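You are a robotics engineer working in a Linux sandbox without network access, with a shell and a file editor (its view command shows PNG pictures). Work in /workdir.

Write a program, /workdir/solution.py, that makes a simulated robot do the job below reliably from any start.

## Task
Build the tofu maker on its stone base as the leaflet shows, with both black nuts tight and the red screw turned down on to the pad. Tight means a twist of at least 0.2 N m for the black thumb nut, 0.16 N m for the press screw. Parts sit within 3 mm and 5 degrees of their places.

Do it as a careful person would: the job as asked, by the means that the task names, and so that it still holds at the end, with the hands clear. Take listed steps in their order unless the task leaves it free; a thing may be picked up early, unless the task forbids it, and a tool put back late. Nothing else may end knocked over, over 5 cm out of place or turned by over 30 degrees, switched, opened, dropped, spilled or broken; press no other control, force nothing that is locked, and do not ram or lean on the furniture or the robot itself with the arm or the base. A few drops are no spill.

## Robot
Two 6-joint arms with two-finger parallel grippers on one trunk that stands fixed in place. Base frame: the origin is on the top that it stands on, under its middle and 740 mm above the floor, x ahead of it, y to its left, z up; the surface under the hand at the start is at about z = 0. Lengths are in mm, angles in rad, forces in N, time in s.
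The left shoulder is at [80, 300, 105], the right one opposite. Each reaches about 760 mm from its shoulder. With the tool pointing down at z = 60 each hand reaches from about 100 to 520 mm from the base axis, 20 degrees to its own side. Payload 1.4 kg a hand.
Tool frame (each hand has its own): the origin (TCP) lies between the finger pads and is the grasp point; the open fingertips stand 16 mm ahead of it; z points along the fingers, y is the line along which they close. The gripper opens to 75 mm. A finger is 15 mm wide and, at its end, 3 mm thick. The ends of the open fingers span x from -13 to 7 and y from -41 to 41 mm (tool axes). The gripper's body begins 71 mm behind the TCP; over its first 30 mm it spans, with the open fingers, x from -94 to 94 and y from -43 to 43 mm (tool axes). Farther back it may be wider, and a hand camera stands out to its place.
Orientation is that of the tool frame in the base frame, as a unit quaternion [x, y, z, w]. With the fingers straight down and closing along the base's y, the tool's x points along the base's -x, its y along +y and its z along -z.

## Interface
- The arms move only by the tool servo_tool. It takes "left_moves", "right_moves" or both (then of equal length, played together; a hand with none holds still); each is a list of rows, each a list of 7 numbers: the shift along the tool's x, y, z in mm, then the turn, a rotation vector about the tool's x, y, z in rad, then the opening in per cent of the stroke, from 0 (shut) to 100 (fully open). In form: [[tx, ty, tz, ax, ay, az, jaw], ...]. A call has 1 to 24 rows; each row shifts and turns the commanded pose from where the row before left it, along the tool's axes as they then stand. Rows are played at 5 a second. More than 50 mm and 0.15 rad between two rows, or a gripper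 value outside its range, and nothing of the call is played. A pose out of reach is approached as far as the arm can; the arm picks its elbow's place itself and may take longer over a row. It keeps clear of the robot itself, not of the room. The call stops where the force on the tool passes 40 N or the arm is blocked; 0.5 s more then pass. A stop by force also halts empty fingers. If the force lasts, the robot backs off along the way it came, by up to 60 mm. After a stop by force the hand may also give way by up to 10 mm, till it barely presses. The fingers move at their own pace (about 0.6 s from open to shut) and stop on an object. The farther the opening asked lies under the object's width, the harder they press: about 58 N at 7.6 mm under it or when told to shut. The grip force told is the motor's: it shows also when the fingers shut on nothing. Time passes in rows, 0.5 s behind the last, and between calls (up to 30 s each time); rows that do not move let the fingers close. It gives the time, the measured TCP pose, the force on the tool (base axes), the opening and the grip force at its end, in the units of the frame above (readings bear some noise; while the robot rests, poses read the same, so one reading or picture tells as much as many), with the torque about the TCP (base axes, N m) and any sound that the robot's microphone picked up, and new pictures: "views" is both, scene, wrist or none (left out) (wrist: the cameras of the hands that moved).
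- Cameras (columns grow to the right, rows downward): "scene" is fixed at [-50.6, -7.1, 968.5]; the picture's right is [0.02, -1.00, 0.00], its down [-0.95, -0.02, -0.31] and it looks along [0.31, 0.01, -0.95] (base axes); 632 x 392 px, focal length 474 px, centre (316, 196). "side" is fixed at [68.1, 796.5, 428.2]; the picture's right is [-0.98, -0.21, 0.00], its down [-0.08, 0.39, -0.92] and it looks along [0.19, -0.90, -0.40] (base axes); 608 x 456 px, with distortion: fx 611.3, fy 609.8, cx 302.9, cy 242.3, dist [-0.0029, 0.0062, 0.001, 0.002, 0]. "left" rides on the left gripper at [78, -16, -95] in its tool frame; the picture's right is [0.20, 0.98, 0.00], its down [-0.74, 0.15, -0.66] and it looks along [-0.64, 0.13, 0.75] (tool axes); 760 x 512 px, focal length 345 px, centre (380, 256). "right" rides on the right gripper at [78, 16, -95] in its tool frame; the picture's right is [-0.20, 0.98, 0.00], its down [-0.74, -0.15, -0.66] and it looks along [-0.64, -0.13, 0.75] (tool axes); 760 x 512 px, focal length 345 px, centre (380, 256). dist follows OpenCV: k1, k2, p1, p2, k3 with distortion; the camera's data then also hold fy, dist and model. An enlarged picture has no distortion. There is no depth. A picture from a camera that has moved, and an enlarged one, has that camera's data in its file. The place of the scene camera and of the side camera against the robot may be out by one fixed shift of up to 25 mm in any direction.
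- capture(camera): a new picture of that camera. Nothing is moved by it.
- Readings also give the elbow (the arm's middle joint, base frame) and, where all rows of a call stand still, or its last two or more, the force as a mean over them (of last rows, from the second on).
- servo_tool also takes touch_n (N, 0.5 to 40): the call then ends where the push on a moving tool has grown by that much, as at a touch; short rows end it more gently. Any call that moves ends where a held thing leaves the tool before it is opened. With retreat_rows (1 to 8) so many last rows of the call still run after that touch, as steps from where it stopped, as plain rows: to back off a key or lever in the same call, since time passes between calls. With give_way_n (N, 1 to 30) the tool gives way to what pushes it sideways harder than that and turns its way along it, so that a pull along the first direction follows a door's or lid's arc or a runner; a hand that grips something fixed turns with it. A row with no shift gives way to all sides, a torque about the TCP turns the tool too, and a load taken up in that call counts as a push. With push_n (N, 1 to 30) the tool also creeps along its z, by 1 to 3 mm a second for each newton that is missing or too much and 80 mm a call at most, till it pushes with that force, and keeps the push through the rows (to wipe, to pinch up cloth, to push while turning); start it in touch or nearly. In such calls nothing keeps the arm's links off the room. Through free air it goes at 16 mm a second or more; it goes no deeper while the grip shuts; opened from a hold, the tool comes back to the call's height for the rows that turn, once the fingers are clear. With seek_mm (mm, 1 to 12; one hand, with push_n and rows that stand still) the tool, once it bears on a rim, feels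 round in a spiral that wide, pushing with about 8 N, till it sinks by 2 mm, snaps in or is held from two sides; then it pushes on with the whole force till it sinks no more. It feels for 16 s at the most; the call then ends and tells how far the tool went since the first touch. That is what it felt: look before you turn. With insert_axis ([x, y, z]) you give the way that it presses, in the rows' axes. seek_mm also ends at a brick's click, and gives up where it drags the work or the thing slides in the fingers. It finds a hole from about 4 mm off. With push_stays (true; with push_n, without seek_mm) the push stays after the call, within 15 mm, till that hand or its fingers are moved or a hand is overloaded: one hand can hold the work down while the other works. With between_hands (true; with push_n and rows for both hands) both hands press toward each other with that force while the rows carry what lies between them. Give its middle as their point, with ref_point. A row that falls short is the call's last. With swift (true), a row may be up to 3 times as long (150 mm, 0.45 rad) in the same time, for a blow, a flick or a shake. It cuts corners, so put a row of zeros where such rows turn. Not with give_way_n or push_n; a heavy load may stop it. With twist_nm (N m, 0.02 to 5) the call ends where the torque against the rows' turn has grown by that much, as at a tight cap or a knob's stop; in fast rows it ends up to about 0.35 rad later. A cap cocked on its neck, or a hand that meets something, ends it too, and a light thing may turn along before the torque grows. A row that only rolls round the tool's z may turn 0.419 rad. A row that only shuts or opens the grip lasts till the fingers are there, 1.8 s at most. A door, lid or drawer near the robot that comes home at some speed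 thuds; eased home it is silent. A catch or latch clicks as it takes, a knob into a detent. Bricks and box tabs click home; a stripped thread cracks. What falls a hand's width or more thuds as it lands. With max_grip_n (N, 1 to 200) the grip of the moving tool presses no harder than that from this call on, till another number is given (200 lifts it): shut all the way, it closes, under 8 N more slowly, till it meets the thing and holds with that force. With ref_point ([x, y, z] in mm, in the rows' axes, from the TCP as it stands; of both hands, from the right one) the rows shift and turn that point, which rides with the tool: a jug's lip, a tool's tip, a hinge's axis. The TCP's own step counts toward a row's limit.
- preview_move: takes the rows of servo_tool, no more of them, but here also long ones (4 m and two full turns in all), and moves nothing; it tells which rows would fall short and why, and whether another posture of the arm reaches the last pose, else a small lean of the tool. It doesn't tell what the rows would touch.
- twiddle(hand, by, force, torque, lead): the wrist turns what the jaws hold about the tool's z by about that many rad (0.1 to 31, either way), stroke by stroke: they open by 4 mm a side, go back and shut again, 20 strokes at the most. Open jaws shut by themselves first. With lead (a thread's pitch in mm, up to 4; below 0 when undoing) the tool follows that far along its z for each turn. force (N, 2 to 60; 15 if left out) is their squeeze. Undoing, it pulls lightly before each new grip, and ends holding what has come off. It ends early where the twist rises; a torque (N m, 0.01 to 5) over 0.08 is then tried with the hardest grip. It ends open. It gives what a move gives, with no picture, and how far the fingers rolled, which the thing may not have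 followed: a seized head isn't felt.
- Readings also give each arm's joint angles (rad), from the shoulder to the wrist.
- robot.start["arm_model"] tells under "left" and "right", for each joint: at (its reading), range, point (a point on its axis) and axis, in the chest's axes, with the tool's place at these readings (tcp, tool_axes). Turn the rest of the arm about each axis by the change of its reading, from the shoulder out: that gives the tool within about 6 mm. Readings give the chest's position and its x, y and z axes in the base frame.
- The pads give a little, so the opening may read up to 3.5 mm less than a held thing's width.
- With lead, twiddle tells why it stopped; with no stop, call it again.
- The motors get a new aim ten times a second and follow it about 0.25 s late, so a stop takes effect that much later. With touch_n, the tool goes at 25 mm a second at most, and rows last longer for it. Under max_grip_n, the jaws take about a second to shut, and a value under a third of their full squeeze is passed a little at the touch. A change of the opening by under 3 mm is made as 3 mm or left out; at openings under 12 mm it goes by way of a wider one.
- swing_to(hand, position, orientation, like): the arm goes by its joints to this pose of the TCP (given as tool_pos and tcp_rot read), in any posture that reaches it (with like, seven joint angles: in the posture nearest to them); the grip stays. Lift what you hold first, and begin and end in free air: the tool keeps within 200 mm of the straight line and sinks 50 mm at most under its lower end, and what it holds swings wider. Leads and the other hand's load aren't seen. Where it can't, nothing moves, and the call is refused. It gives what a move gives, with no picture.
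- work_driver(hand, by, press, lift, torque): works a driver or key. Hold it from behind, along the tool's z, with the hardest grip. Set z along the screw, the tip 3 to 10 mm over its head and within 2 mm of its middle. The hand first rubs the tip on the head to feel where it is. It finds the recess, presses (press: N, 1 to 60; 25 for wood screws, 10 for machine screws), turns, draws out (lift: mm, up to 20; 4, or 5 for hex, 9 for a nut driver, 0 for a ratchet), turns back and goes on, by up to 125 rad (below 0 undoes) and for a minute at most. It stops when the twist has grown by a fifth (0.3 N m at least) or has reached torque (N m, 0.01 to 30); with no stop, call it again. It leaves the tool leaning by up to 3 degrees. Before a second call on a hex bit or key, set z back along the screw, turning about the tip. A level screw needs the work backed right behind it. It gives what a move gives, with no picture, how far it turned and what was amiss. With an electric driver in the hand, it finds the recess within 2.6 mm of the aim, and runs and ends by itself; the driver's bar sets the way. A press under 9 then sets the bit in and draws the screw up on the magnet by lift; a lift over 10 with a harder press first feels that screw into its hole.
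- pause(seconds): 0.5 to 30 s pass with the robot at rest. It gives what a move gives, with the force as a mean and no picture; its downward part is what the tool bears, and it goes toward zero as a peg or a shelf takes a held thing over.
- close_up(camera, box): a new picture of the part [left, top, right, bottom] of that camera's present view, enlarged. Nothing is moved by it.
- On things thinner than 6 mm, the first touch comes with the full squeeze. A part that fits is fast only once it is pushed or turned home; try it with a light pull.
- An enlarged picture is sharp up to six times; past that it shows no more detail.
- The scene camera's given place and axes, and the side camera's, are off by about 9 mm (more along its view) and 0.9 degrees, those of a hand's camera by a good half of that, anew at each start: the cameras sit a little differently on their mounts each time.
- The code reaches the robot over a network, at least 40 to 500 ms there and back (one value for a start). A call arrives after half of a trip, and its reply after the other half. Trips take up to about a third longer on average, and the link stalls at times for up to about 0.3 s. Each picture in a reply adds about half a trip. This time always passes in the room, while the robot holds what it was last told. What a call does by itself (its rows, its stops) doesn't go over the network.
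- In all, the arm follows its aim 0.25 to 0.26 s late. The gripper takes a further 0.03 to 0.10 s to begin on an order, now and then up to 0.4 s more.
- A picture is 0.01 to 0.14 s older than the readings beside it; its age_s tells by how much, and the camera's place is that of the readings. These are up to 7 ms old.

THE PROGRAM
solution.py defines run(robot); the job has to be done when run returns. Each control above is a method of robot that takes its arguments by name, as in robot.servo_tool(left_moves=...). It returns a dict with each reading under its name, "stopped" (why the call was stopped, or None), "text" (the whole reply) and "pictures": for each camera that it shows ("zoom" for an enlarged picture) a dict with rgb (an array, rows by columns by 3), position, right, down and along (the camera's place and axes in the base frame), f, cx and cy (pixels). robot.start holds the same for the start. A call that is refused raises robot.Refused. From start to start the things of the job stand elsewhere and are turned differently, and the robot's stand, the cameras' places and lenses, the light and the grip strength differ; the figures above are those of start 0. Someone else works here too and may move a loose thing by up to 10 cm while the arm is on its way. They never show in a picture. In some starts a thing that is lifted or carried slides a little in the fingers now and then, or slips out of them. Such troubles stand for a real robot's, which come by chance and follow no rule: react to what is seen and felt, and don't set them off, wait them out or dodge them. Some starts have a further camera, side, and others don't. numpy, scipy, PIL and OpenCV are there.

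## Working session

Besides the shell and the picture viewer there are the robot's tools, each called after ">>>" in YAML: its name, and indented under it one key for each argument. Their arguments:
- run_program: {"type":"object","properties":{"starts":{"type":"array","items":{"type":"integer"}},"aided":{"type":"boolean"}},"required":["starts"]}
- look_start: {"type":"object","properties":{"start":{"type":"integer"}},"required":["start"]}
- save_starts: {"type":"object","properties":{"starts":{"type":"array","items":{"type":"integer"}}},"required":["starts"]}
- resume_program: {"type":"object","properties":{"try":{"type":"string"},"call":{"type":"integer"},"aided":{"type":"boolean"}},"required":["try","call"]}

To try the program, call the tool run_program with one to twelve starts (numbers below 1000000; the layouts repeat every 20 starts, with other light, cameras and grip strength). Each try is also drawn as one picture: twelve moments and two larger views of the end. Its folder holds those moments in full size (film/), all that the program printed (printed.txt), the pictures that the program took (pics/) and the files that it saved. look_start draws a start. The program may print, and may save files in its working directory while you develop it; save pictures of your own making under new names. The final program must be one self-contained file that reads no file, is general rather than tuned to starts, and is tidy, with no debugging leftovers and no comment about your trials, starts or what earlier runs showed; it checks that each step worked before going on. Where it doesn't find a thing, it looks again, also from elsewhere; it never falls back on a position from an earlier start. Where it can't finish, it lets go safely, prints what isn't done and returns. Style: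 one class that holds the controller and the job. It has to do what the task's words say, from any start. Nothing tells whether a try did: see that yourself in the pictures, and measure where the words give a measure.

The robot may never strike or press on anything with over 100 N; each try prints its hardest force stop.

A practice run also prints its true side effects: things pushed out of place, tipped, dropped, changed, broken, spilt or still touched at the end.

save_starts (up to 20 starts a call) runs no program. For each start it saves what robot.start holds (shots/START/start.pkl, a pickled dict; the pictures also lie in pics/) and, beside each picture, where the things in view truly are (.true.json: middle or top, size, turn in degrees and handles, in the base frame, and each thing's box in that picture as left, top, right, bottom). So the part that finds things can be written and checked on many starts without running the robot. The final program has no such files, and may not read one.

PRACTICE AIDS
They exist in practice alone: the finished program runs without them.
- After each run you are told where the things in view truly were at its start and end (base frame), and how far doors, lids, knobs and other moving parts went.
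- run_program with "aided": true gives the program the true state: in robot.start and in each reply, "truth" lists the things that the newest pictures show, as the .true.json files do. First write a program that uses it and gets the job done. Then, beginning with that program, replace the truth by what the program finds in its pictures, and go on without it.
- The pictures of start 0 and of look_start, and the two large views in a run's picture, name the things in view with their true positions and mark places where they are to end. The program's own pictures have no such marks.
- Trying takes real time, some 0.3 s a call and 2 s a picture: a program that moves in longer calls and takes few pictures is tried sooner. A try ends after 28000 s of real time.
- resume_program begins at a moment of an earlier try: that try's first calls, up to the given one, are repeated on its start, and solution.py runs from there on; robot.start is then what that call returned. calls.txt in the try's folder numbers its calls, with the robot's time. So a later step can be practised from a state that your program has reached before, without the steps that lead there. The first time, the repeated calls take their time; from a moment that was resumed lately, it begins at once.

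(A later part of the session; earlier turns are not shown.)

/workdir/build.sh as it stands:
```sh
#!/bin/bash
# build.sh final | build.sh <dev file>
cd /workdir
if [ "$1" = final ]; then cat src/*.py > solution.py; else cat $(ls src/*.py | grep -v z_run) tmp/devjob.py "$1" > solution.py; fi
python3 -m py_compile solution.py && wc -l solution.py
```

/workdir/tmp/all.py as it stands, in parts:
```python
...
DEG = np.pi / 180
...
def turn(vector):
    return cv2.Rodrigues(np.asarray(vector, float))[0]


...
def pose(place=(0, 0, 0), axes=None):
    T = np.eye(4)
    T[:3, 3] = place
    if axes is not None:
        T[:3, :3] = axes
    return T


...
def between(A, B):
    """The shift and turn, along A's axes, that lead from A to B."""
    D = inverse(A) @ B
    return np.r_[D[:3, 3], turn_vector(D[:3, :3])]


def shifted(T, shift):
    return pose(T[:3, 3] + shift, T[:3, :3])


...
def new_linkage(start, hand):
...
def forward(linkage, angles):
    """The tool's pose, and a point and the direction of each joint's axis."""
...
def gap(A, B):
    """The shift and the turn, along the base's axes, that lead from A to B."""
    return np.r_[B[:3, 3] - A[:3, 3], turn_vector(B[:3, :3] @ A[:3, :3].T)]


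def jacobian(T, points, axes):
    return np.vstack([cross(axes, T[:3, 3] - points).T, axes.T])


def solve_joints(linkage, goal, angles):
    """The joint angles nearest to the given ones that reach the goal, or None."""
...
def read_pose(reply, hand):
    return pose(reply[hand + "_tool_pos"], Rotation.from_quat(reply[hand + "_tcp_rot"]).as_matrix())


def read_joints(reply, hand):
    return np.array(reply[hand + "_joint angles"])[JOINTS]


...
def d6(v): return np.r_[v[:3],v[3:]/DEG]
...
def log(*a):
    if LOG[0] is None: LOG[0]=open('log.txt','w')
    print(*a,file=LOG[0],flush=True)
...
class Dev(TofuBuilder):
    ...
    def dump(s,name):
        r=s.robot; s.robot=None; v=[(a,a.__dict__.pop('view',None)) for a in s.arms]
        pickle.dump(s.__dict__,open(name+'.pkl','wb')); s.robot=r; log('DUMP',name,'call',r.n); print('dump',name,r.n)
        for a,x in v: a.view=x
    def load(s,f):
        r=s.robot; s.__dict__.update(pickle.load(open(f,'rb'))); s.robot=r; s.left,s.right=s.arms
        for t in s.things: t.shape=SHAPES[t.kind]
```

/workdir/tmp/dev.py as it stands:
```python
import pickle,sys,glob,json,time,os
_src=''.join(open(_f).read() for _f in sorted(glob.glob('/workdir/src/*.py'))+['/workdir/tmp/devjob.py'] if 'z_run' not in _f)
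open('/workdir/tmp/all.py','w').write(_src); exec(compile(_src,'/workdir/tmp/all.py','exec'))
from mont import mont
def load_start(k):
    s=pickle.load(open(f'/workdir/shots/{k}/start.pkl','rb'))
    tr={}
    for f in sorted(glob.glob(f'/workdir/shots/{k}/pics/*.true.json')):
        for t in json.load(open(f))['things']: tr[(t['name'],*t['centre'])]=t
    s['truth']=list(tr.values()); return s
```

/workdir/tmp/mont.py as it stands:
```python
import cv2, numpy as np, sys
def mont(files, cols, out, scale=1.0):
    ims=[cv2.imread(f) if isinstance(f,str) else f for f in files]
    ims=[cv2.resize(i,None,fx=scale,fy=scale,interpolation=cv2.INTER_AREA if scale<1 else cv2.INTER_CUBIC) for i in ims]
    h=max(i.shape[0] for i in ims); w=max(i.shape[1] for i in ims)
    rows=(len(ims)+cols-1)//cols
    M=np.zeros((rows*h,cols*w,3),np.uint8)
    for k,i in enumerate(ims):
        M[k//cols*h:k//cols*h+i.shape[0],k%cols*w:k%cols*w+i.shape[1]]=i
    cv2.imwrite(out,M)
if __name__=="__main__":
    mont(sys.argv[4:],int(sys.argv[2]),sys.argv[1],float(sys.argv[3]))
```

View /workdir/runs/011_start1/film.png

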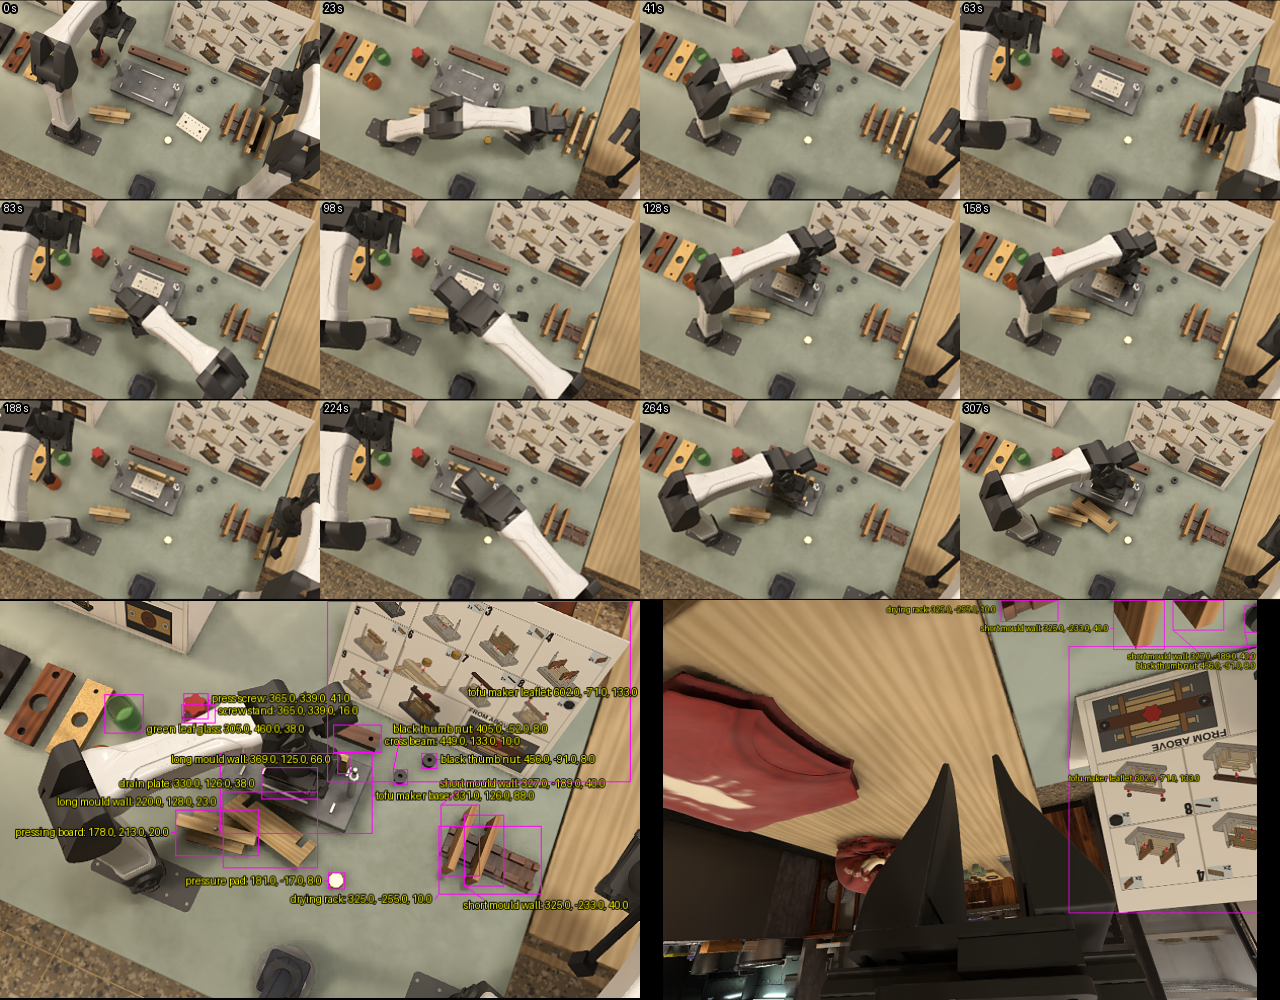

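```bash
cd /workdir && python3 tmp/mont.py tmp/m.jpg 2 1.0 runs/011_start1/o0052.jpg runs/011_start1/o0065.jpg runs/011_start1/o0101.jpg runs/011_start1/o0021.jpg; ls runs/011_start1/pics | head -20; ls runs/011_start1/pics | wc -l
```

```text
000_left.json
000_left.png
000_right.json
000_right.png
000_scene.json
000_scene.png
000_side.json
000_side.png
001_right.json
001_right.png
005_left.json
005_left.png
008_left.json
008_left.png
009_left.json
009_left.png
010_left.json
010_left.png
012_left.json
012_left.png
160
```

View /workdir/tmp/m.jpg

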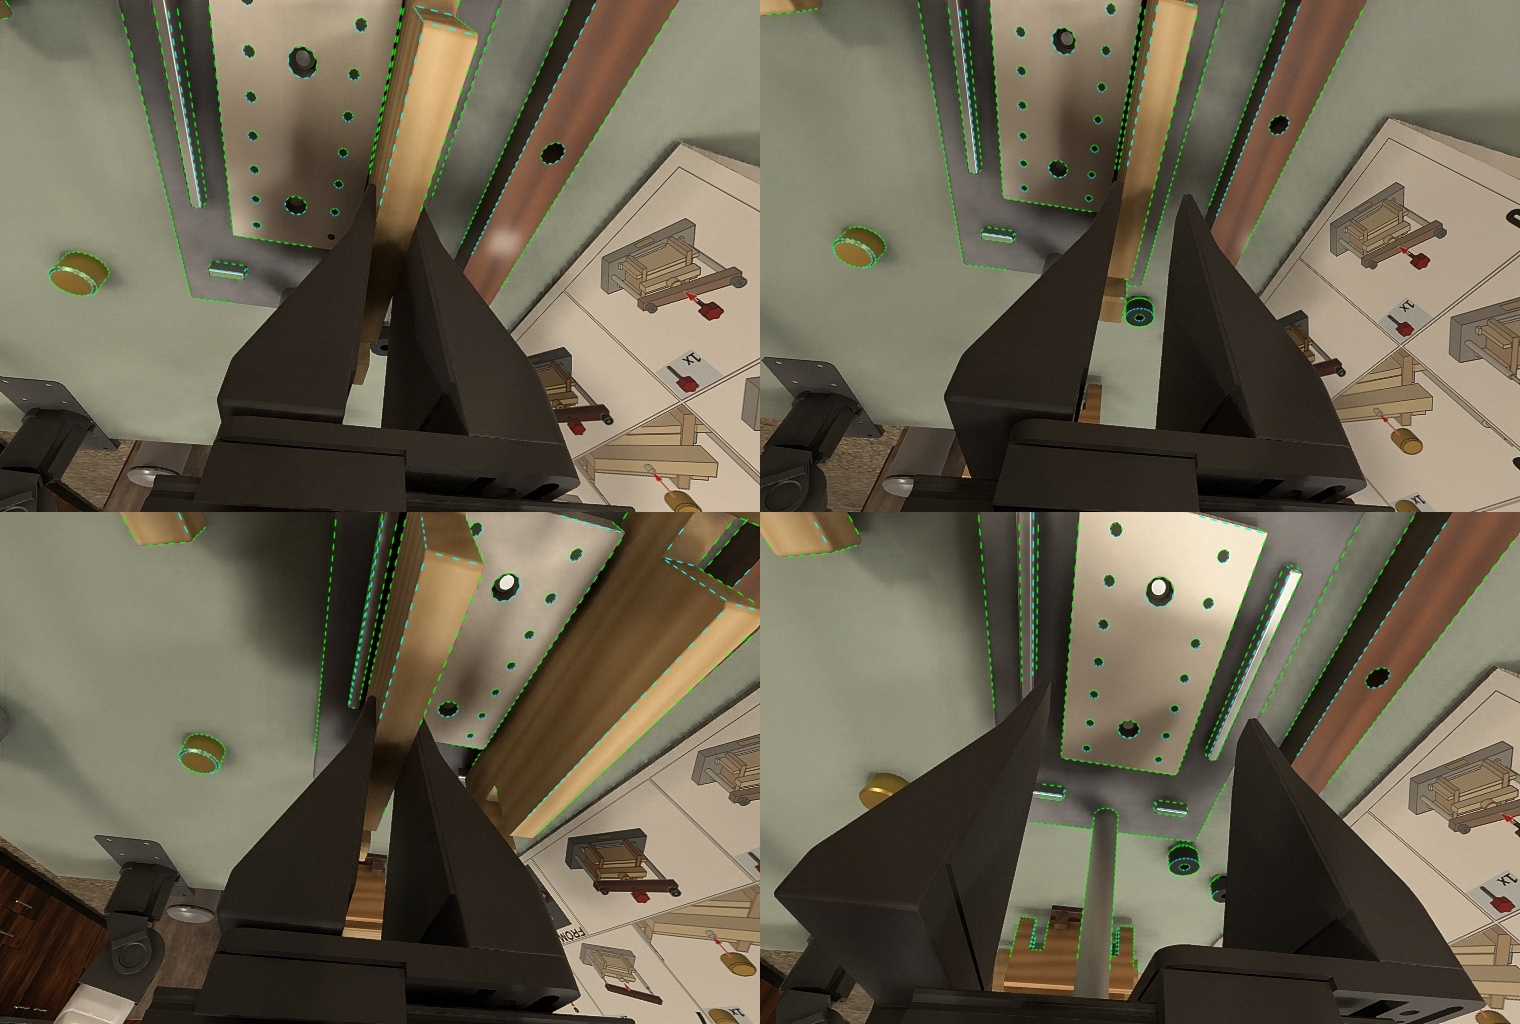

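```bash
cd /workdir && cat runs/011_start1/calls.txt | sed -n '50,70p' | cut -c1-150; cat > solution.py <<'E'
import numpy as np, cv2
def run(robot):
    p=robot.capture(camera='side')['pictures']['side']
    cv2.imwrite('side.png',p['rgb'][...,::-1])
    def px(p,P):
        d=np.array(P)-p['position']; z=d@np.array(p['along'])
        return p['cx']+p['f']*(d@np.array(p['right']))/z, p['cy']+p['f']*(d@np.array(p['down']))/z
    for cam in ('side','scene'):
        p=robot.capture(camera=cam)['pictures'][cam]
        for i,P in enumerate([(368,210,40),(368,40,40),(331,126,40)]):
            u,v=px(p,P); w=50
            try:
                z=robot.close_up(camera=cam,box=[int(u-w),int(v-w*.75),int(u+w),int(v+w*.75)])['pictures']['zoom']
                cv2.imwrite(f'z_{cam}{i}.png',z['rgb'][...,::-1])
            except robot.Refused as e: print(e)
    for i,b in enumerate([(190,200,320,290),(160,110,290,200),(330,230,460,340)]):
        z=robot.close_up(camera='left',box=list(b))['pictures']['zoom']
        cv2.imwrite(f'z_left{i}.png',z['rgb'][...,::-1])
E
```

```text
50 129.9 s servo_tool
51 132.4 s servo_tool
52 134.9 s servo_tool
53 137.1 s servo_tool
54 140.0 s servo_tool
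55 143.1 s servo_tool
56 146.3 s servo_tool
57 149.9 s servo_tool
58 153.8 s servo_tool
59 157.8 s servo_tool
60 162.3 s servo_tool
61 167.1 s servo_tool
62 172.2 s servo_tool
63 173.4 s servo_tool
64 174.7 s servo_tool
65 176.8 s servo_tool
66 181.7 s servo_tool
67 185.7 s servo_tool
68 187.9 s servo_tool
69 190.1 s servo_tool
70 192.3 s servo_tool
```

>>> resume_program:
  try: "011_start1"
  call: 65

```text
start 1: the program ran to its end; ended at 180 s after 12 calls; force stops 0; side effects: none; picture: runs/012_start1/film.png
truly, at the start (base frame, mm): tofu maker base middle [331.0, 126.0, 88.0], turned -90.0 degrees; drain plate middle [260.0, -80.0, 6.0], turned -102.0 degrees; long mould wall middle [324.0, -277.0, 40.0], turned -2.0 degrees; short mould wall middle [327.0, -189.0, 40.0], turned -2.0 degrees; long mould wall middle [323.0, -321.0, 40.0], turned -2.0 degrees; short mould wall middle [325.0, -233.0, 40.0], turned -2.0 degrees; pressing board middle [185.0, 210.0, 20.0], turned -74.0 degrees; pressure pad middle [181.0, -17.0, 8.0], turned -82.0 degrees; cross beam middle [449.0, 133.0, 10.0], turned -89.0 degrees; black thumb nut middle [405.0, -52.0, 8.0], turned -109.0 degrees; black thumb nut middle [456.0, -91.0, 8.0], turned -97.0 degrees; press screw middle [365.0, 339.0, 41.0], turned -98.0 degrees; screw stand middle [365.0, 339.0, 16.0], turned -98.0 degrees; drying rack middle [325.0, -255.0, 10.0], turned -2.0 degrees; green leaf glass middle [305.0, 460.0, 38.0], turned -90.0 degrees; amber tea flask middle [210.0, 460.0, 33.0], turned -90.0 degrees
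truly, at the end (base frame, mm): tofu maker base middle [331.0, 126.0, 88.0], turned -90.0 degrees; drain plate middle [330.0, 125.0, 38.0], turned -90.0 degrees; long mould wall middle [369.0, 125.0, 66.0], turned 90.0 degrees; short mould wall middle [327.0, -189.0, 40.0], turned -1.0 degrees; long mould wall middle [323.0, -321.0, 40.0], turned -2.0 degrees; short mould wall middle [325.0, -233.0, 40.0], turned -2.0 degrees; pressing board middle [185.0, 210.0, 20.0], turned -74.0 degrees; pressure pad middle [181.0, -17.0, 8.0], turned -82.0 degrees; cross beam middle [449.0, 133.0, 10.0], turned -89.0 degrees; black thumb nut middle [405.0, -52.0, 8.0], turned -109.0 degrees; black thumb nut middle [456.0, -91.0, 8.0], turned -97.0 degrees; press screw middle [365.0, 339.0, 41.0], turned -98.0 degrees; drying rack middle [325.0, -255.0, 10.0], turned -2.0 degrees; tofu maker leaflet middle [602.0, -71.0, 133.0], turned -94.0 degrees; green leaf glass middle [305.0, 460.0, 38.0], turned -90.0 degrees; amber tea flask middle [210.0, 460.0, 33.0], turned -90.0 degrees
```

```bash
cd /workdir && R=runs/012_start1 && python3 -c "
import cv2,glob
for f in sorted(glob.glob('$R/z_*.png')): print(f,cv2.imread(f).shape)"; python3 tmp/mont.py tmp/m.jpg 3 0.8 $R/z_side0.png $R/z_side1.png $R/z_side2.png $R/z_left0.png $R/z_left1.png $R/z_left2.png
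```

```text
runs/012_start1/z_left0.png (512, 760, 3)
runs/012_start1/z_left1.png (512, 760, 3)
runs/012_start1/z_left2.png (512, 760, 3)
runs/012_start1/z_scene0.png (392, 632, 3)
runs/012_start1/z_scene1.png (392, 632, 3)
runs/012_start1/z_scene2.png (392, 632, 3)
runs/012_start1/z_side0.png (454, 608, 3)
runs/012_start1/z_side1.png (454, 608, 3)
runs/012_start1/z_side2.png (454, 608, 3)
```

View /workdir/tmp/m.jpg

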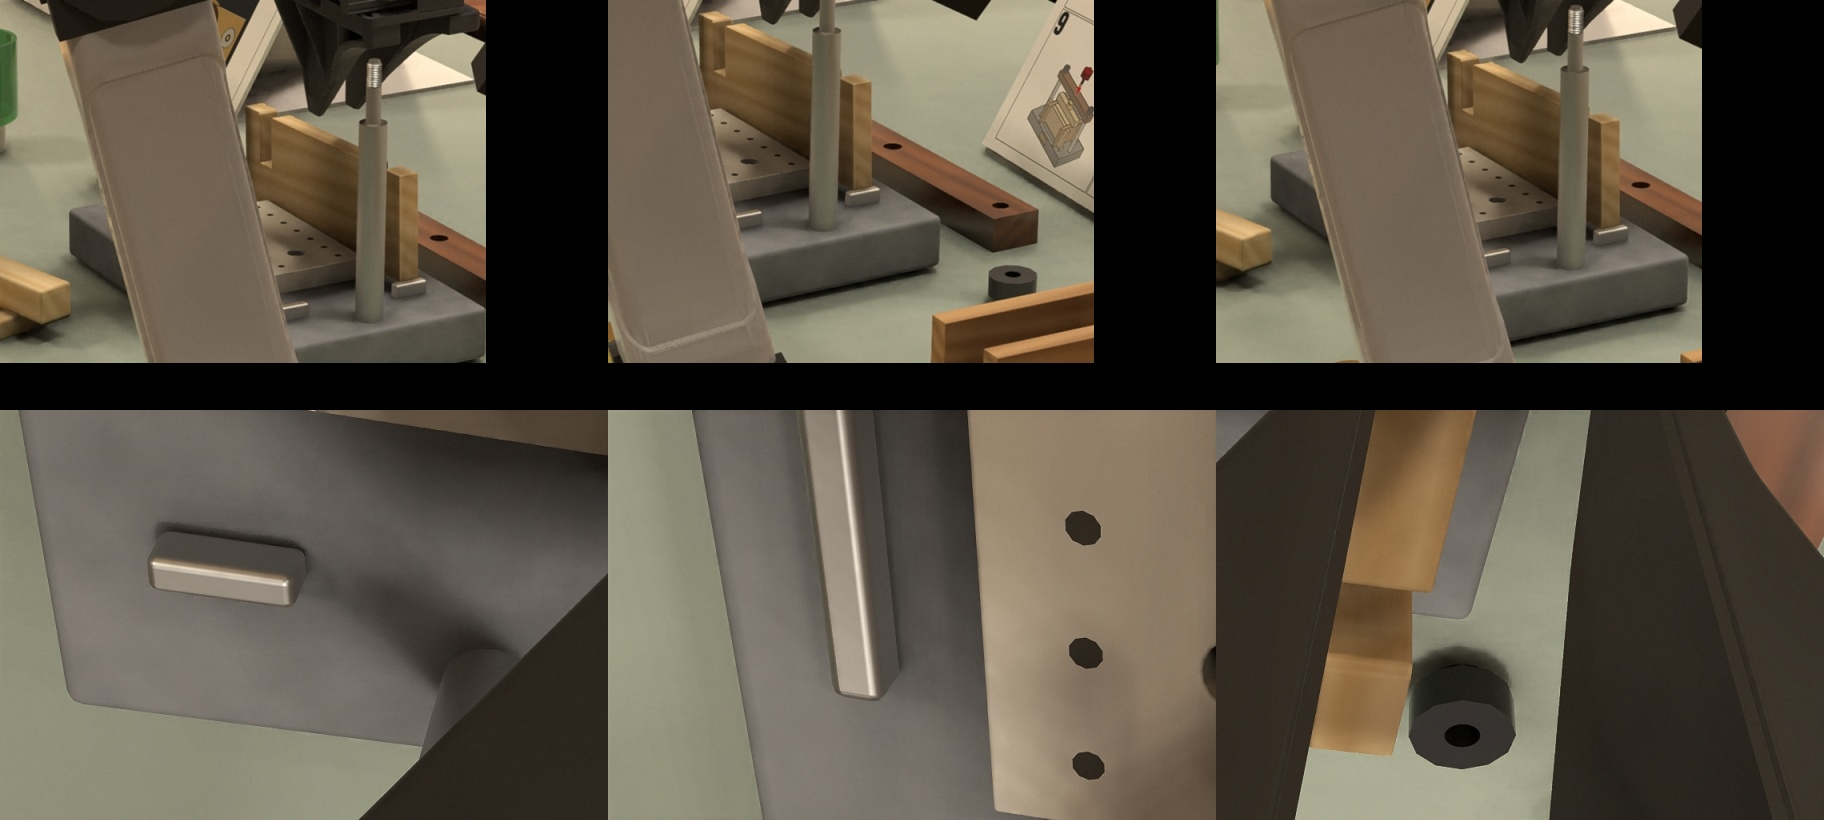

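```bash
cd /workdir && cat > solution.py <<'E'
import numpy as np, cv2
from scipy.spatial.transform import Rotation
def show(r):
    print(r['t'],r['left_tool_pos'],r['left_wrist_force'],[l for l in r['text'].split('\n') if not l.startswith(('t:','left_','right_','chest','left joints','right joints','taken'))])
    for t in r.get('truth') or []:
        if 'long' in t['name'] and t['centre'][1]>0: print('   ',t['centre'],t['yaw'],t['foot_top_z'])
def run(robot):
    r=robot.start; show(r)
    R=Rotation.from_quat(r['left_tcp_rot']).as_matrix()
    ax=(R.T@[0,0,-1]).tolist()
    r=robot.servo_tool(left_moves=[[0,0,0,0,0,0,0]]*2,push_n=8,seek_mm=6,insert_axis=ax,views='wrist'); show(r)
E
```

```text
(no output)
```

>>> resume_program:
  try: "011_start1"
  call: 52
  aided: true

```text
start 1: the program ran to its end; ended at 152 s after 1 calls; force stops 0; side effects: tp long0 is still touched; picture: runs/013_start1/film.png
truly, at the start (base frame, mm): tofu maker base middle [331.0, 126.0, 88.0], turned -90.0 degrees; drain plate middle [260.0, -80.0, 6.0], turned -102.0 degrees; long mould wall middle [324.0, -277.0, 40.0], turned -2.0 degrees; short mould wall middle [327.0, -189.0, 40.0], turned -2.0 degrees; long mould wall middle [323.0, -321.0, 40.0], turned -2.0 degrees; short mould wall middle [325.0, -233.0, 40.0], turned -2.0 degrees; pressing board middle [185.0, 210.0, 20.0], turned -74.0 degrees; pressure pad middle [181.0, -17.0, 8.0], turned -82.0 degrees; cross beam middle [449.0, 133.0, 10.0], turned -89.0 degrees; black thumb nut middle [405.0, -52.0, 8.0], turned -109.0 degrees; black thumb nut middle [456.0, -91.0, 8.0], turned -97.0 degrees; press screw middle [365.0, 339.0, 41.0], turned -98.0 degrees; screw stand middle [365.0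, 339.0, 16.0], turned -98.0 degrees; drying rack middle [325.0, -255.0, 10.0], turned -2.0 degrees; green leaf glass middle [305.0, 460.0, 38.0], turned -90.0 degrees; amber tea flask middle [210.0, 460.0, 33.0], turned -90.0 degrees
truly, at the end (base frame, mm): tofu maker base middle [331.0, 126.0, 88.0], turned -90.0 degrees; drain plate middle [331.0, 125.0, 38.0], turned -90.0 degrees; long mould wall middle [370.0, 126.0, 66.0], turned 90.0 degrees; short mould wall middle [327.0, -189.0, 40.0], turned -1.0 degrees; long mould wall middle [323.0, -321.0, 40.0], turned -2.0 degrees; short mould wall middle [325.0, -233.0, 40.0], turned -2.0 degrees; pressing board middle [185.0, 210.0, 20.0], turned -74.0 degrees; pressure pad middle [181.0, -17.0, 8.0], turned -82.0 degrees; cross beam middle [449.0, 133.0, 10.0], turned -89.0 degrees; black thumb nut middle [405.0, -52.0, 8.0], turned -109.0 degrees; black thumb nut middle [456.0, -91.0, 8.0], turned -97.0 degrees; press screw middle [365.0, 339.0, 41.0], turned -98.0 degrees; screw stand middle [365.0, 339.0, 16.0], turned -98.0 degrees; drying rack middle [325.0, -255.0, 10.0], turned -2.0 degrees; tofu maker leaflet middle [602.0, -71.0, 133.0], turned -94.0 degrees; green leaf glass middle [305.0, 460.0, 38.0], turned -90.0 degrees
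134.9 [367.8, 127.6, 91.0] [1.4, -0.1, 6.8] []
    [368.0, 126.0, 67.0] 89.0 [34.0, 100.0]
152.2 [369.5, 125.6, 89.4] [-2.8, 4.2, 10.2] ['the left tool went since the first touch: [2.3, 0.1, -0.6]']
    [370.0, 126.0, 66.0] 90.0 [32.0, 100.0]
```

>>> resume_program:
  try: "011_start1"
  call: 101
  aided: true

```text
start 1: the program ran to its end; ended at 281 s after 1 calls; force stops 0; side effects: tp long1 is still touched; picture: runs/014_start1/film.png
truly, at the start (base frame, mm): tofu maker base middle [331.0, 126.0, 88.0], turned -90.0 degrees; drain plate middle [260.0, -80.0, 6.0], turned -102.0 degrees; long mould wall middle [324.0, -277.0, 40.0], turned -2.0 degrees; short mould wall middle [327.0, -189.0, 40.0], turned -2.0 degrees; long mould wall middle [323.0, -321.0, 40.0], turned -2.0 degrees; short mould wall middle [325.0, -233.0, 40.0], turned -2.0 degrees; pressing board middle [185.0, 210.0, 20.0], turned -74.0 degrees; pressure pad middle [181.0, -17.0, 8.0], turned -82.0 degrees; cross beam middle [449.0, 133.0, 10.0], turned -89.0 degrees; black thumb nut middle [405.0, -52.0, 8.0], turned -109.0 degrees; black thumb nut middle [456.0, -91.0, 8.0], turned -97.0 degrees; press screw middle [365.0, 339.0, 41.0], turned -98.0 degrees; screw stand middle [365.0, 339.0, 16.0], turned -98.0 degrees; drying rack middle [325.0, -255.0, 10.0], turned -2.0 degrees; green leaf glass middle [305.0, 460.0, 38.0], turned -90.0 degrees; amber tea flask middle [210.0, 460.0, 33.0], turned -90.0 degrees
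truly, at the end (base frame, mm): tofu maker base middle [331.0, 126.0, 88.0], turned -90.0 degrees; drain plate middle [330.0, 125.0, 38.0], turned -90.0 degrees; long mould wall middle [369.0, 125.0, 66.0], turned 90.0 degrees; short mould wall middle [327.0, -189.0, 40.0], turned -1.0 degrees; long mould wall middle [300.0, 127.0, 74.0], turned 89.0 degrees; short mould wall middle [325.0, -233.0, 40.0], turned -2.0 degrees; pressing board middle [185.0, 210.0, 20.0], turned -74.0 degrees; pressure pad middle [181.0, -17.0, 8.0], turned -82.0 degrees; cross beam middle [449.0, 133.0, 10.0], turned -89.0 degrees; black thumb nut middle [405.0, -52.0, 8.0], turned -109.0 degrees; black thumb nut middle [456.0, -91.0, 8.0], turned -97.0 degrees; press screw middle [365.0, 339.0, 41.0], turned -98.0 degrees; screw stand middle [365.0, 339.0, 16.0], turned -98.0 degrees; drying rack middle [325.0, -255.0, 10.0], turned -2.0 degrees; green leaf glass middle [305.0, 460.0, 38.0], turned -90.0 degrees; amber tea flask middle [210.0, 460.0, 33.0], turned -90.0 degrees
263.6 [293.5, 125.7, 100.7] [1.7, -0.2, 7.5] []
    [369.0, 125.0, 66.0] 90.0 [32.0, 100.0]
    [295.0, 126.0, 74.0] 90.0 [44.0, 104.0]
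280.5 [299.0, 126.9, 99.6] [-2.3, 4.5, 10.2] ['the left tool went since the first touch: [5.2, 1.5, -0.3]']
    [369.0, 125.0, 66.0] 90.0 [32.0, 100.0]
    [300.0, 127.0, 74.0] 89.0 [44.0, 105.0]
```

```bash
cd /workdir
cat > tmp/t3.py <<'E'
def run(robot):
    r=robot.start
    st=pickle.load(open('/workdir/shots/1/start.pkl','rb'))
    lk=new_linkage(st,'left')
    q0=solve_joints(lk,read_pose(r,'left'),read_joints(r,'left'))
    T0=forward(lk,q0)[0]; cmd=T0
    data=[]
    rng=np.random.default_rng(0)
    offs=[np.zeros(6)]
    for ax,amp in((1,16),(0,10)):
        for a in list(np.linspace(0,-amp,5)[1:])+list(np.linspace(-amp,0,5)[1:]):
            o=np.zeros(6); o[ax]=a; o[2]=1; offs.append(o)
    for ax in(3,4,5):
        for a in(2,-2,0):
            o=np.zeros(6); o[ax]=a*DEG; offs.append(o)
    for z in(-3,-6,-9,0): offs.append(np.array([0,0,z,0,0,0.]))
    for o in offs:
        g=pose(T0[:3,3]+o[:3],turn(o[3:])@T0[:3,:3])
        r=robot.servo_tool(left_moves=[[*map(float,between(cmd,g)),0.]]+[[0.]*7]*3); cmd=g
        q=solve_joints(lk,read_pose(r,'left'),read_joints(r,'left')); aim=solve_joints(lk,g,q)
        J=jacobian(*forward(lk,q)); W=np.r_[np.array(r['left_wrist_force'])/1000,r['left_ft_torque']]
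        data.append((o,q,aim,J.T@W,W))
        log(d6(o),d6(gap(T0,forward(lk,q)[0])),np.array(r['left_wrist_force']),r['left_ft_torque'],r['stopped'])
    pickle.dump(data,open('k.pkl','wb'))
E
./build.sh tmp/t3.py
```

```text
1388 solution.py
```

>>> resume_program:
  try: "011_start1"
  call: 101

```text
start 1: the program ran to its end; ended at 308 s after 30 calls; force stops 0; side effects: tp long1 is still touched; picture: runs/015_start1/film.png
truly, at the start (base frame, mm): tofu maker base middle [331.0, 126.0, 88.0], turned -90.0 degrees; drain plate middle [260.0, -80.0, 6.0], turned -102.0 degrees; long mould wall middle [324.0, -277.0, 40.0], turned -2.0 degrees; short mould wall middle [327.0, -189.0, 40.0], turned -2.0 degrees; long mould wall middle [323.0, -321.0, 40.0], turned -2.0 degrees; short mould wall middle [325.0, -233.0, 40.0], turned -2.0 degrees; pressing board middle [185.0, 210.0, 20.0], turned -74.0 degrees; pressure pad middle [181.0, -17.0, 8.0], turned -82.0 degrees; cross beam middle [449.0, 133.0, 10.0], turned -89.0 degrees; black thumb nut middle [405.0, -52.0, 8.0], turned -109.0 degrees; black thumb nut middle [456.0, -91.0, 8.0], turned -97.0 degrees; press screw middle [365.0, 339.0, 41.0], turned -98.0 degrees; screw stand middle [365.0, 339.0, 16.0], turned -98.0 degrees; drying rack middle [325.0, -255.0, 10.0], turned -2.0 degrees; green leaf glass middle [305.0, 460.0, 38.0], turned -90.0 degrees; amber tea flask middle [210.0, 460.0, 33.0], turned -90.0 degrees
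truly, at the end (base frame, mm): tofu maker base middle [331.0, 126.0, 88.0], turned -90.0 degrees; drain plate middle [331.0, 125.0, 38.0], turned -92.0 degrees; long mould wall middle [369.0, 125.0, 66.0], turned 90.0 degrees; short mould wall middle [327.0, -189.0, 40.0], turned -1.0 degrees; long mould wall middle [294.0, 119.0, 68.0], turned 89.0 degrees; short mould wall middle [325.0, -233.0, 40.0], turned -2.0 degrees; pressing board middle [185.0, 210.0, 20.0], turned -74.0 degrees; pressure pad middle [181.0, -17.0, 8.0], turned -82.0 degrees; cross beam middle [449.0, 133.0, 10.0], turned -89.0 degrees; black thumb nut middle [405.0, -52.0, 8.0], turned -109.0 degrees; black thumb nut middle [456.0, -91.0, 8.0], turned -97.0 degrees; press screw middle [365.0, 339.0, 41.0], turned -98.0 degrees; screw stand middle [365.0, 339.0, 16.0], turned -98.0 degrees; drying rack middle [325.0, -255.0, 10.0], turned -2.0 degrees; green leaf glass middle [305.0, 460.0, 38.0], turned -90.0 degrees; tofu maker leaflet middle [602.0, -71.0, 133.0], turned -94.0 degrees
```

```bash
cd /workdir && cat runs/015_start1/log.txt; cat > tmp/k1.py <<'E'
import pickle,numpy as np
np.set_printoptions(precision=3,suppress=True,linewidth=150)
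d=pickle.load(open('/workdir/runs/015_start1/k.pkl','rb'))
e=np.array([x[2]-x[1] for x in d]); 
from dev import *
st=pickle.load(open('/workdir/shots/1/start.pkl','rb')); lk=new_linkage(st,'left')
tau=np.array([x[3] for x in d])
for j in range(6):
    A=np.c_[e[:,j],np.ones(len(e))]
    c=np.linalg.lstsq(A,-tau[:,j],rcond=None)[0]
    print(j,'k %.1f off %.3f'%tuple(c),'res %.3f'%np.std(A@c+tau[:,j]),'range deg %.2f'%(np.ptp(e[:,j])/DEG))
E
cd tmp && python3 k1.py
```

```text
[0. 0. 0. 0. 0. 0.] [-0.  -0.  -0.1 -0.   0.  -0. ] [ 1.8 -1.5  6.5] [0.23, 0.04, -0.01] None
[ 0. -4.  1.  0.  0.  0.] [-0.9 -1.6  0.1  0.1 -0.1 -0.2] [0.2 2.  3.9] [0.02, 0.02, -0.02] None
[ 0. -8.  1.  0.  0.  0.] [-2.3 -3.9 -2.9  0.7  0.  -0.4] [-0.7  2.4  1.3] [-0.1, 0.03, -0.01] None
[  0. -12.   1.   0.   0.   0.] [-2.5 -6.3 -3.   0.6  0.2 -0.2] [-1.6  2.4  0.5] [-0.02, -0.01, 0.0] None
[  0. -16.   1.   0.   0.   0.] [ -2.3 -10.6  -3.2   0.6   0.2  -0.2] [-2.3  3.9  1. ] [-0.02, 0.03, -0.01] None
[  0. -12.   1.   0.   0.   0.] [ -2.3 -10.5  -3.1   0.6   0.2  -0.2] [-0.8  2.1  0.7] [-0.04, 0.0, -0.02] None
[ 0. -8.  1.  0.  0.  0.] [-1.2 -9.2 -3.3  0.6  0.1 -0.2] [-0.5 -0.5  2.1] [-0.06, 0.05, 0.04] None
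[ 0. -4.  1.  0.  0.  0.] [-0.9 -8.3 -3.4  0.2  0.3 -0.3] [ 1.1 -2.6  4.9] [0.18, 0.05, 0.01] None
[0. 0. 1. 0. 0. 0.] [-0.7 -6.7 -3.4 -0.4  0.2 -0.4] [ 1.1 -3.2  2.5] [0.1, 0.05, 0.02] None
[-2.5  0.   1.   0.   0.   0. ] [-0.7 -6.3 -4.8 -0.6 -0.3 -0.5] [ 1.4 -3.4  2.8] [-0.09, 0.0, 0.03] None
[-5.  0.  1.  0.  0.  0.] [-1.5 -6.8 -5.  -0.7 -0.4 -0.5] [ 3.1 -1.8  1.1] [-0.06, -0.01, 0.01] None
[-7.5  0.   1.   0.   0.   0. ] [-2.1 -7.3 -5.3 -0.9 -0.6 -0.5] [ 3.3 -1.9  1.7] [-0.12, 0.0, 0.01] None
[-10.   0.   1.   0.   0.   0.] [-2.5 -7.2 -5.5 -1.  -0.9 -0.5] [ 3.3 -1.   2.1] [-0.1, 0.07, 0.04] None
[-7.5  0.   1.   0.   0.   0. ] [-2.3 -6.9 -5.5 -1.  -0.9 -0.5] [ 3.1 -1.5  1.6] [-0.08, 0.02, 0.0] None
[-5.  0.  1.  0.  0.  0.] [-1.8 -6.  -5.3 -1.  -0.7 -0.5] [ 0.4 -0.2  1.1] [-0.11, -0.06, 0.04] None
[-2.5  0.   1.   0.   0.   0. ] [-1.3 -5.7 -5.4 -1.  -0.7 -0.3] [-2.1  0.9 -0.8] [-0.08, -0.05, 0.05] None
[0. 0. 1. 0. 0. 0.] [-0.6 -5.9 -5.5 -0.8 -0.2 -0.4] [-2.5  0.4 -1.8] [-0.04, -0.02, 0.05] None
[0. 0. 0. 2. 0. 0.] [-0.7 -6.7 -4.8 -0.2  0.2 -0.5] [-1.6  1.5  0.2] [-0.22, -0.01, 0.0] None
[ 0.  0.  0. -2.  0.  0.] [-0.  -4.6 -7.5 -2.4  0.4 -0.3] [ 1.7 -0.4  2.2] [-0.1, -0.05, 0.02] None
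[0. 0. 0. 0. 0. 0.] [-0.7 -5.4 -7.3 -2.   0.4 -0.4] [-1.5  1.7  0.5] [-0.18, 0.02, -0.05] None
[0. 0. 0. 0. 2. 0.] [ 0.8 -5.2 -6.1 -1.2  1.7 -0.4] [-1.9  1.  -1. ] [-0.07, -0.07, 0.03] None
[ 0.  0.  0.  0. -2.  0.] [-1.1 -5.8 -6.3 -1.5 -0.3 -0.6] [ 2.  -0.9  2.8] [-0.23, 0.09, -0.05] None
[0. 0. 0. 0. 0. 0.] [-0.9 -5.7 -6.1 -1.2  0.2 -0.6] [-2.   1.2 -0.6] [-0.16, -0.03, 0.01] None
[0. 0. 0. 0. 0. 2.] [-1.  -5.5 -6.  -1.1  0.2  0.5] [-0.9  1.   0.4] [-0.14, -0.01, -0.11] None
[ 0.  0.  0.  0.  0. -2.] [-0.  -5.4 -5.8 -1.2  0.1 -1.8] [-0.9 -0.1  0.6] [-0.09, -0.04, 0.07] None
[0. 0. 0. 0. 0. 0.] [-0.  -4.9 -5.8 -1.1  0.1 -1.1] [-2.   1.2  1. ] [-0.16, -0.02, -0.03] None
[ 0.  0. -3.  0.  0.  0.] [-0.2 -5.2 -5.9 -1.1  0.1 -1.1] [0.7 0.1 2.7] [-0.19, 0.02, -0.05] None
[ 0.  0. -6.  0.  0.  0.] [-0.2 -5.3 -6.  -1.1  0.1 -1.1] [-0.6  0.5  5. ] [-0.26, 0.01, -0.06] None
[ 0.  0. -9.  0.  0.  0.] [-0.5 -5.5 -6.3 -1.1  0.1 -1. ] [1.8 0.  6. ] [-0.3, 0.06, -0.06] None
[0. 0. 0. 0. 0. 0.] [-0.5 -5.3 -6.1 -1.1  0.1 -1. ] [-2.1  2.  -0.4] [-0.12, -0.05, -0.03] None
0 k 36.8 off 0.206 res 0.181 range deg 1.12
1 k -11.7 off 0.458 res 0.518 range deg 1.82
2 k 86.3 off 1.635 res 0.431 range deg 2.39
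3 k 4.9 off -0.093 res 0.558 range deg 2.75
4 k 6.2 off -0.029 res 0.135 range deg 2.85
5 k 3.6 off -0.008 res 0.081 range deg 1.55
```

```bash
cd /workdir/tmp && cat >> k1.py <<'E'
np.set_printoptions(precision=2,suppress=True,linewidth=150)
for a,b in zip(e/DEG,tau): print(a,-b)
E
python3 k1.py
```

```text
0 k 36.8 off 0.206 res 0.181 range deg 1.12
1 k -11.7 off 0.458 res 0.518 range deg 1.82
2 k 86.3 off 1.635 res 0.431 range deg 2.39
3 k 4.9 off -0.093 res 0.558 range deg 2.75
4 k 6.2 off -0.029 res 0.135 range deg 2.85
5 k 3.6 off -0.008 res 0.081 range deg 1.55
[-0.   -0.   -0.02  0.02  0.   -0.  ] [-0.05  1.6   2.08  0.4  -0.2   0.08]
[ 0.17  0.47 -0.72  0.22 -0.08  0.34] [ 0.48  1.03  0.66 -0.3  -0.32  0.02]
[ 0.    0.4  -1.35  0.38 -0.48  0.48] [ 0.42  0.38 -0.2  -0.47 -0.16 -0.03]
[ 0.29  0.62 -1.62  0.39 -0.34  0.51] [ 0.27  0.14 -0.6  -0.66 -0.14 -0.07]
[ 0.26  0.55 -1.58  0.43 -0.34  0.48] [ 0.47  0.23 -0.92 -1.06 -0.23 -0.1 ]
[-0.23  0.01 -0.96  0.41 -0.28 -0.01] [ 0.32  0.2  -0.33 -0.46 -0.16 -0.01]
[-0.54 -0.42 -0.53  0.59 -0.43 -0.33] [-0.17  0.58  0.51 -0.02  0.17 -0.07]
[-0.71 -0.81 -0.11  0.65  0.01 -0.44] [-0.39  1.22  1.75  0.45  0.07  0.02]
[-0.83 -0.75 -0.17  1.1   0.4  -0.46] [-0.53  0.61  1.31  0.6   0.24  0.02]
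[-0.58 -0.72 -0.54  1.86  0.24 -0.15] [-0.51  0.86  1.65  0.86  0.34  0.03]
[-0.44 -0.98 -0.32  1.99  0.27  0.06] [ 0.15  0.38  1.29  0.92 -0.07  0.13]
[-0.27 -1.06 -0.3   2.38  0.32  0.21] [ 0.17  0.58  1.53  1.   -0.03  0.13]
[-0.04 -1.19 -0.22  2.64  0.25  0.42] [ 0.41  0.62  1.42  0.8  -0.13  0.09]
[-0.28 -0.76 -0.68  2.7   0.22  0.18] [ 0.21  0.51  1.36  0.86 -0.08  0.13]
[-0.34 -0.41 -1.    2.55  0.33  0.13] [ 0.07  0.42  0.52  0.23  0.02 -0.01]
[-0.53 -0.03 -1.42  2.64  0.3  -0.23] [-0.12 -0.15 -0.71 -0.45  0.13 -0.13]
[-0.67 -0.19 -1.26  2.18  0.47 -0.34] [-0.31 -0.47 -1.01 -0.5   0.24 -0.15]
[-0.03  0.28 -1.31  2.26  1.9   0.28] [ 0.06  0.18 -0.4  -0.39  0.13 -0.07]
[-0.41 -0.82 -0.83  1.62  0.49 -0.2 ] [ 0.23  0.72  1.1   0.5  -0.09  0.07]
[ 0.14  0.15 -1.78  2.57  1.88  0.36] [ 0.08  0.21 -0.39 -0.45  0.09 -0.02]
[-0.26 -0.   -1.35  2.38  0.77  0.04] [-0.08 -0.2  -0.73 -0.42  0.08 -0.09]
[ 0.29 -1.06 -0.22  0.84  2.37  0.62] [0.1  0.86 1.37 0.61 0.13 0.12]
[-0.36 -0.16 -1.19  1.96  1.09  0.1 ] [-0.07 -0.06 -0.66 -0.44  0.16 -0.09]
[-0.4  -0.17 -1.15  1.75  1.14  1.01] [-0.04  0.19 -0.17 -0.23  0.08  0.07]
[-0.22 -0.19 -1.09  2.07  0.96 -0.54] [-0.12  0.25  0.07 -0.07  0.14 -0.1 ]
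[-0.23 -0.27 -1.    1.71  1.01  0.73] [-0.11  0.37 -0.26 -0.45  0.16 -0.05]
[-0.3  -0.22 -0.4   1.07  1.    0.66] [0.1  0.85 0.92 0.23 0.06 0.08]
[-0.32 -0.16  0.21  0.41  1.    0.65] [-0.05  1.52  1.21 -0.03  0.18  0.03]
[-0.37  0.04  0.6  -0.05  1.    0.5 ] [0.26 1.8  2.04 0.5  0.05 0.13]
[-0.34 -0.14 -1.21  1.94  1.01  0.53] [ 0.06 -0.03 -0.78 -0.6   0.03 -0.05]
```

```bash
cd /workdir && cat > tmp/t3.py <<'E'
def run(robot):
    r=robot.start
    st=pickle.load(open('/workdir/shots/1/start.pkl','rb'))
    lk=new_linkage(st,'left')
    q0=solve_joints(lk,read_pose(r,'left'),read_joints(r,'left'))
    T0=shifted(forward(lk,q0)[0],Z*25)
    r=robot.swing_to(hand='left',position=T0[:3,3].tolist(),orientation=Rotation.from_matrix(T0[:3,:3]).as_quat().tolist())
    cmd=T0; a0=solve_joints(lk,T0,q0)
    data=[]
    seq=list(np.arange(0,1.61,0.08))+list(np.arange(1.6,-0.81,-0.08))+list(np.arange(-0.8,1.01,0.2))
    for o in seq:
        aim=a0+o*DEG*np.array([1,1,1,1,1,1])
        g=forward(lk,aim)[0]
        r=robot.servo_tool(left_moves=[[*map(float,between(cmd,g)),0.]]+[[0.]*7]); cmd=g
        q=solve_joints(lk,read_pose(r,'left'),read_joints(r,'left'))
        data.append((o,(q-a0)/DEG))
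        log('%5.2f'%o,' '.join('%6.2f'%x for x in (q-a0)/DEG),' | ',' '.join('%6.2f'%x for x in (aim-q)/DEG),np.array(r['left_wrist_force']))
E
./build.sh tmp/t3.py
```

```text
1381 solution.py
```

>>> resume_program:
  try: "011_start1"
  call: 100

```text
start 1: the program ran to its end; ended at 328 s after 63 calls; force stops 0; side effects: tp long1 is still touched; picture: runs/016_start1/film.png
truly, at the start (base frame, mm): tofu maker base middle [331.0, 126.0, 88.0], turned -90.0 degrees; drain plate middle [260.0, -80.0, 6.0], turned -102.0 degrees; long mould wall middle [324.0, -277.0, 40.0], turned -2.0 degrees; short mould wall middle [327.0, -189.0, 40.0], turned -2.0 degrees; long mould wall middle [323.0, -321.0, 40.0], turned -2.0 degrees; short mould wall middle [325.0, -233.0, 40.0], turned -2.0 degrees; pressing board middle [185.0, 210.0, 20.0], turned -74.0 degrees; pressure pad middle [181.0, -17.0, 8.0], turned -82.0 degrees; cross beam middle [449.0, 133.0, 10.0], turned -89.0 degrees; black thumb nut middle [405.0, -52.0, 8.0], turned -109.0 degrees; black thumb nut middle [456.0, -91.0, 8.0], turned -97.0 degrees; press screw middle [365.0, 339.0, 41.0], turned -98.0 degrees; screw stand middle [365.0, 339.0, 16.0], turned -98.0 degrees; drying rack middle [325.0, -255.0, 10.0], turned -2.0 degrees; green leaf glass middle [305.0, 460.0, 38.0], turned -90.0 degrees; amber tea flask middle [210.0, 460.0, 33.0], turned -90.0 degrees
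truly, at the end (base frame, mm): tofu maker base middle [331.0, 126.0, 88.0], turned -90.0 degrees; drain plate middle [330.0, 125.0, 38.0], turned -90.0 degrees; long mould wall middle [369.0, 125.0, 66.0], turned 90.0 degrees; short mould wall middle [327.0, -189.0, 40.0], turned -1.0 degrees; long mould wall middle [290.0, 129.0, 98.0], turned 90.0 degrees; short mould wall middle [325.0, -233.0, 40.0], turned -2.0 degrees; pressing board middle [185.0, 210.0, 20.0], turned -74.0 degrees; pressure pad middle [181.0, -17.0, 8.0], turned -82.0 degrees; cross beam middle [449.0, 133.0, 10.0], turned -89.0 degrees; black thumb nut middle [405.0, -52.0, 8.0], turned -109.0 degrees; black thumb nut middle [456.0, -91.0, 8.0], turned -97.0 degrees; press screw middle [365.0, 339.0, 41.0], turned -98.0 degrees; drying rack middle [325.0, -255.0, 10.0], turned -2.0 degrees; screw stand middle [365.0, 339.0, 16.0], turned -98.0 degrees; green leaf glass middle [305.0, 460.0, 38.0], turned -90.0 degrees; amber tea flask middle [210.0, 460.0, 33.0], turned -90.0 degrees
```

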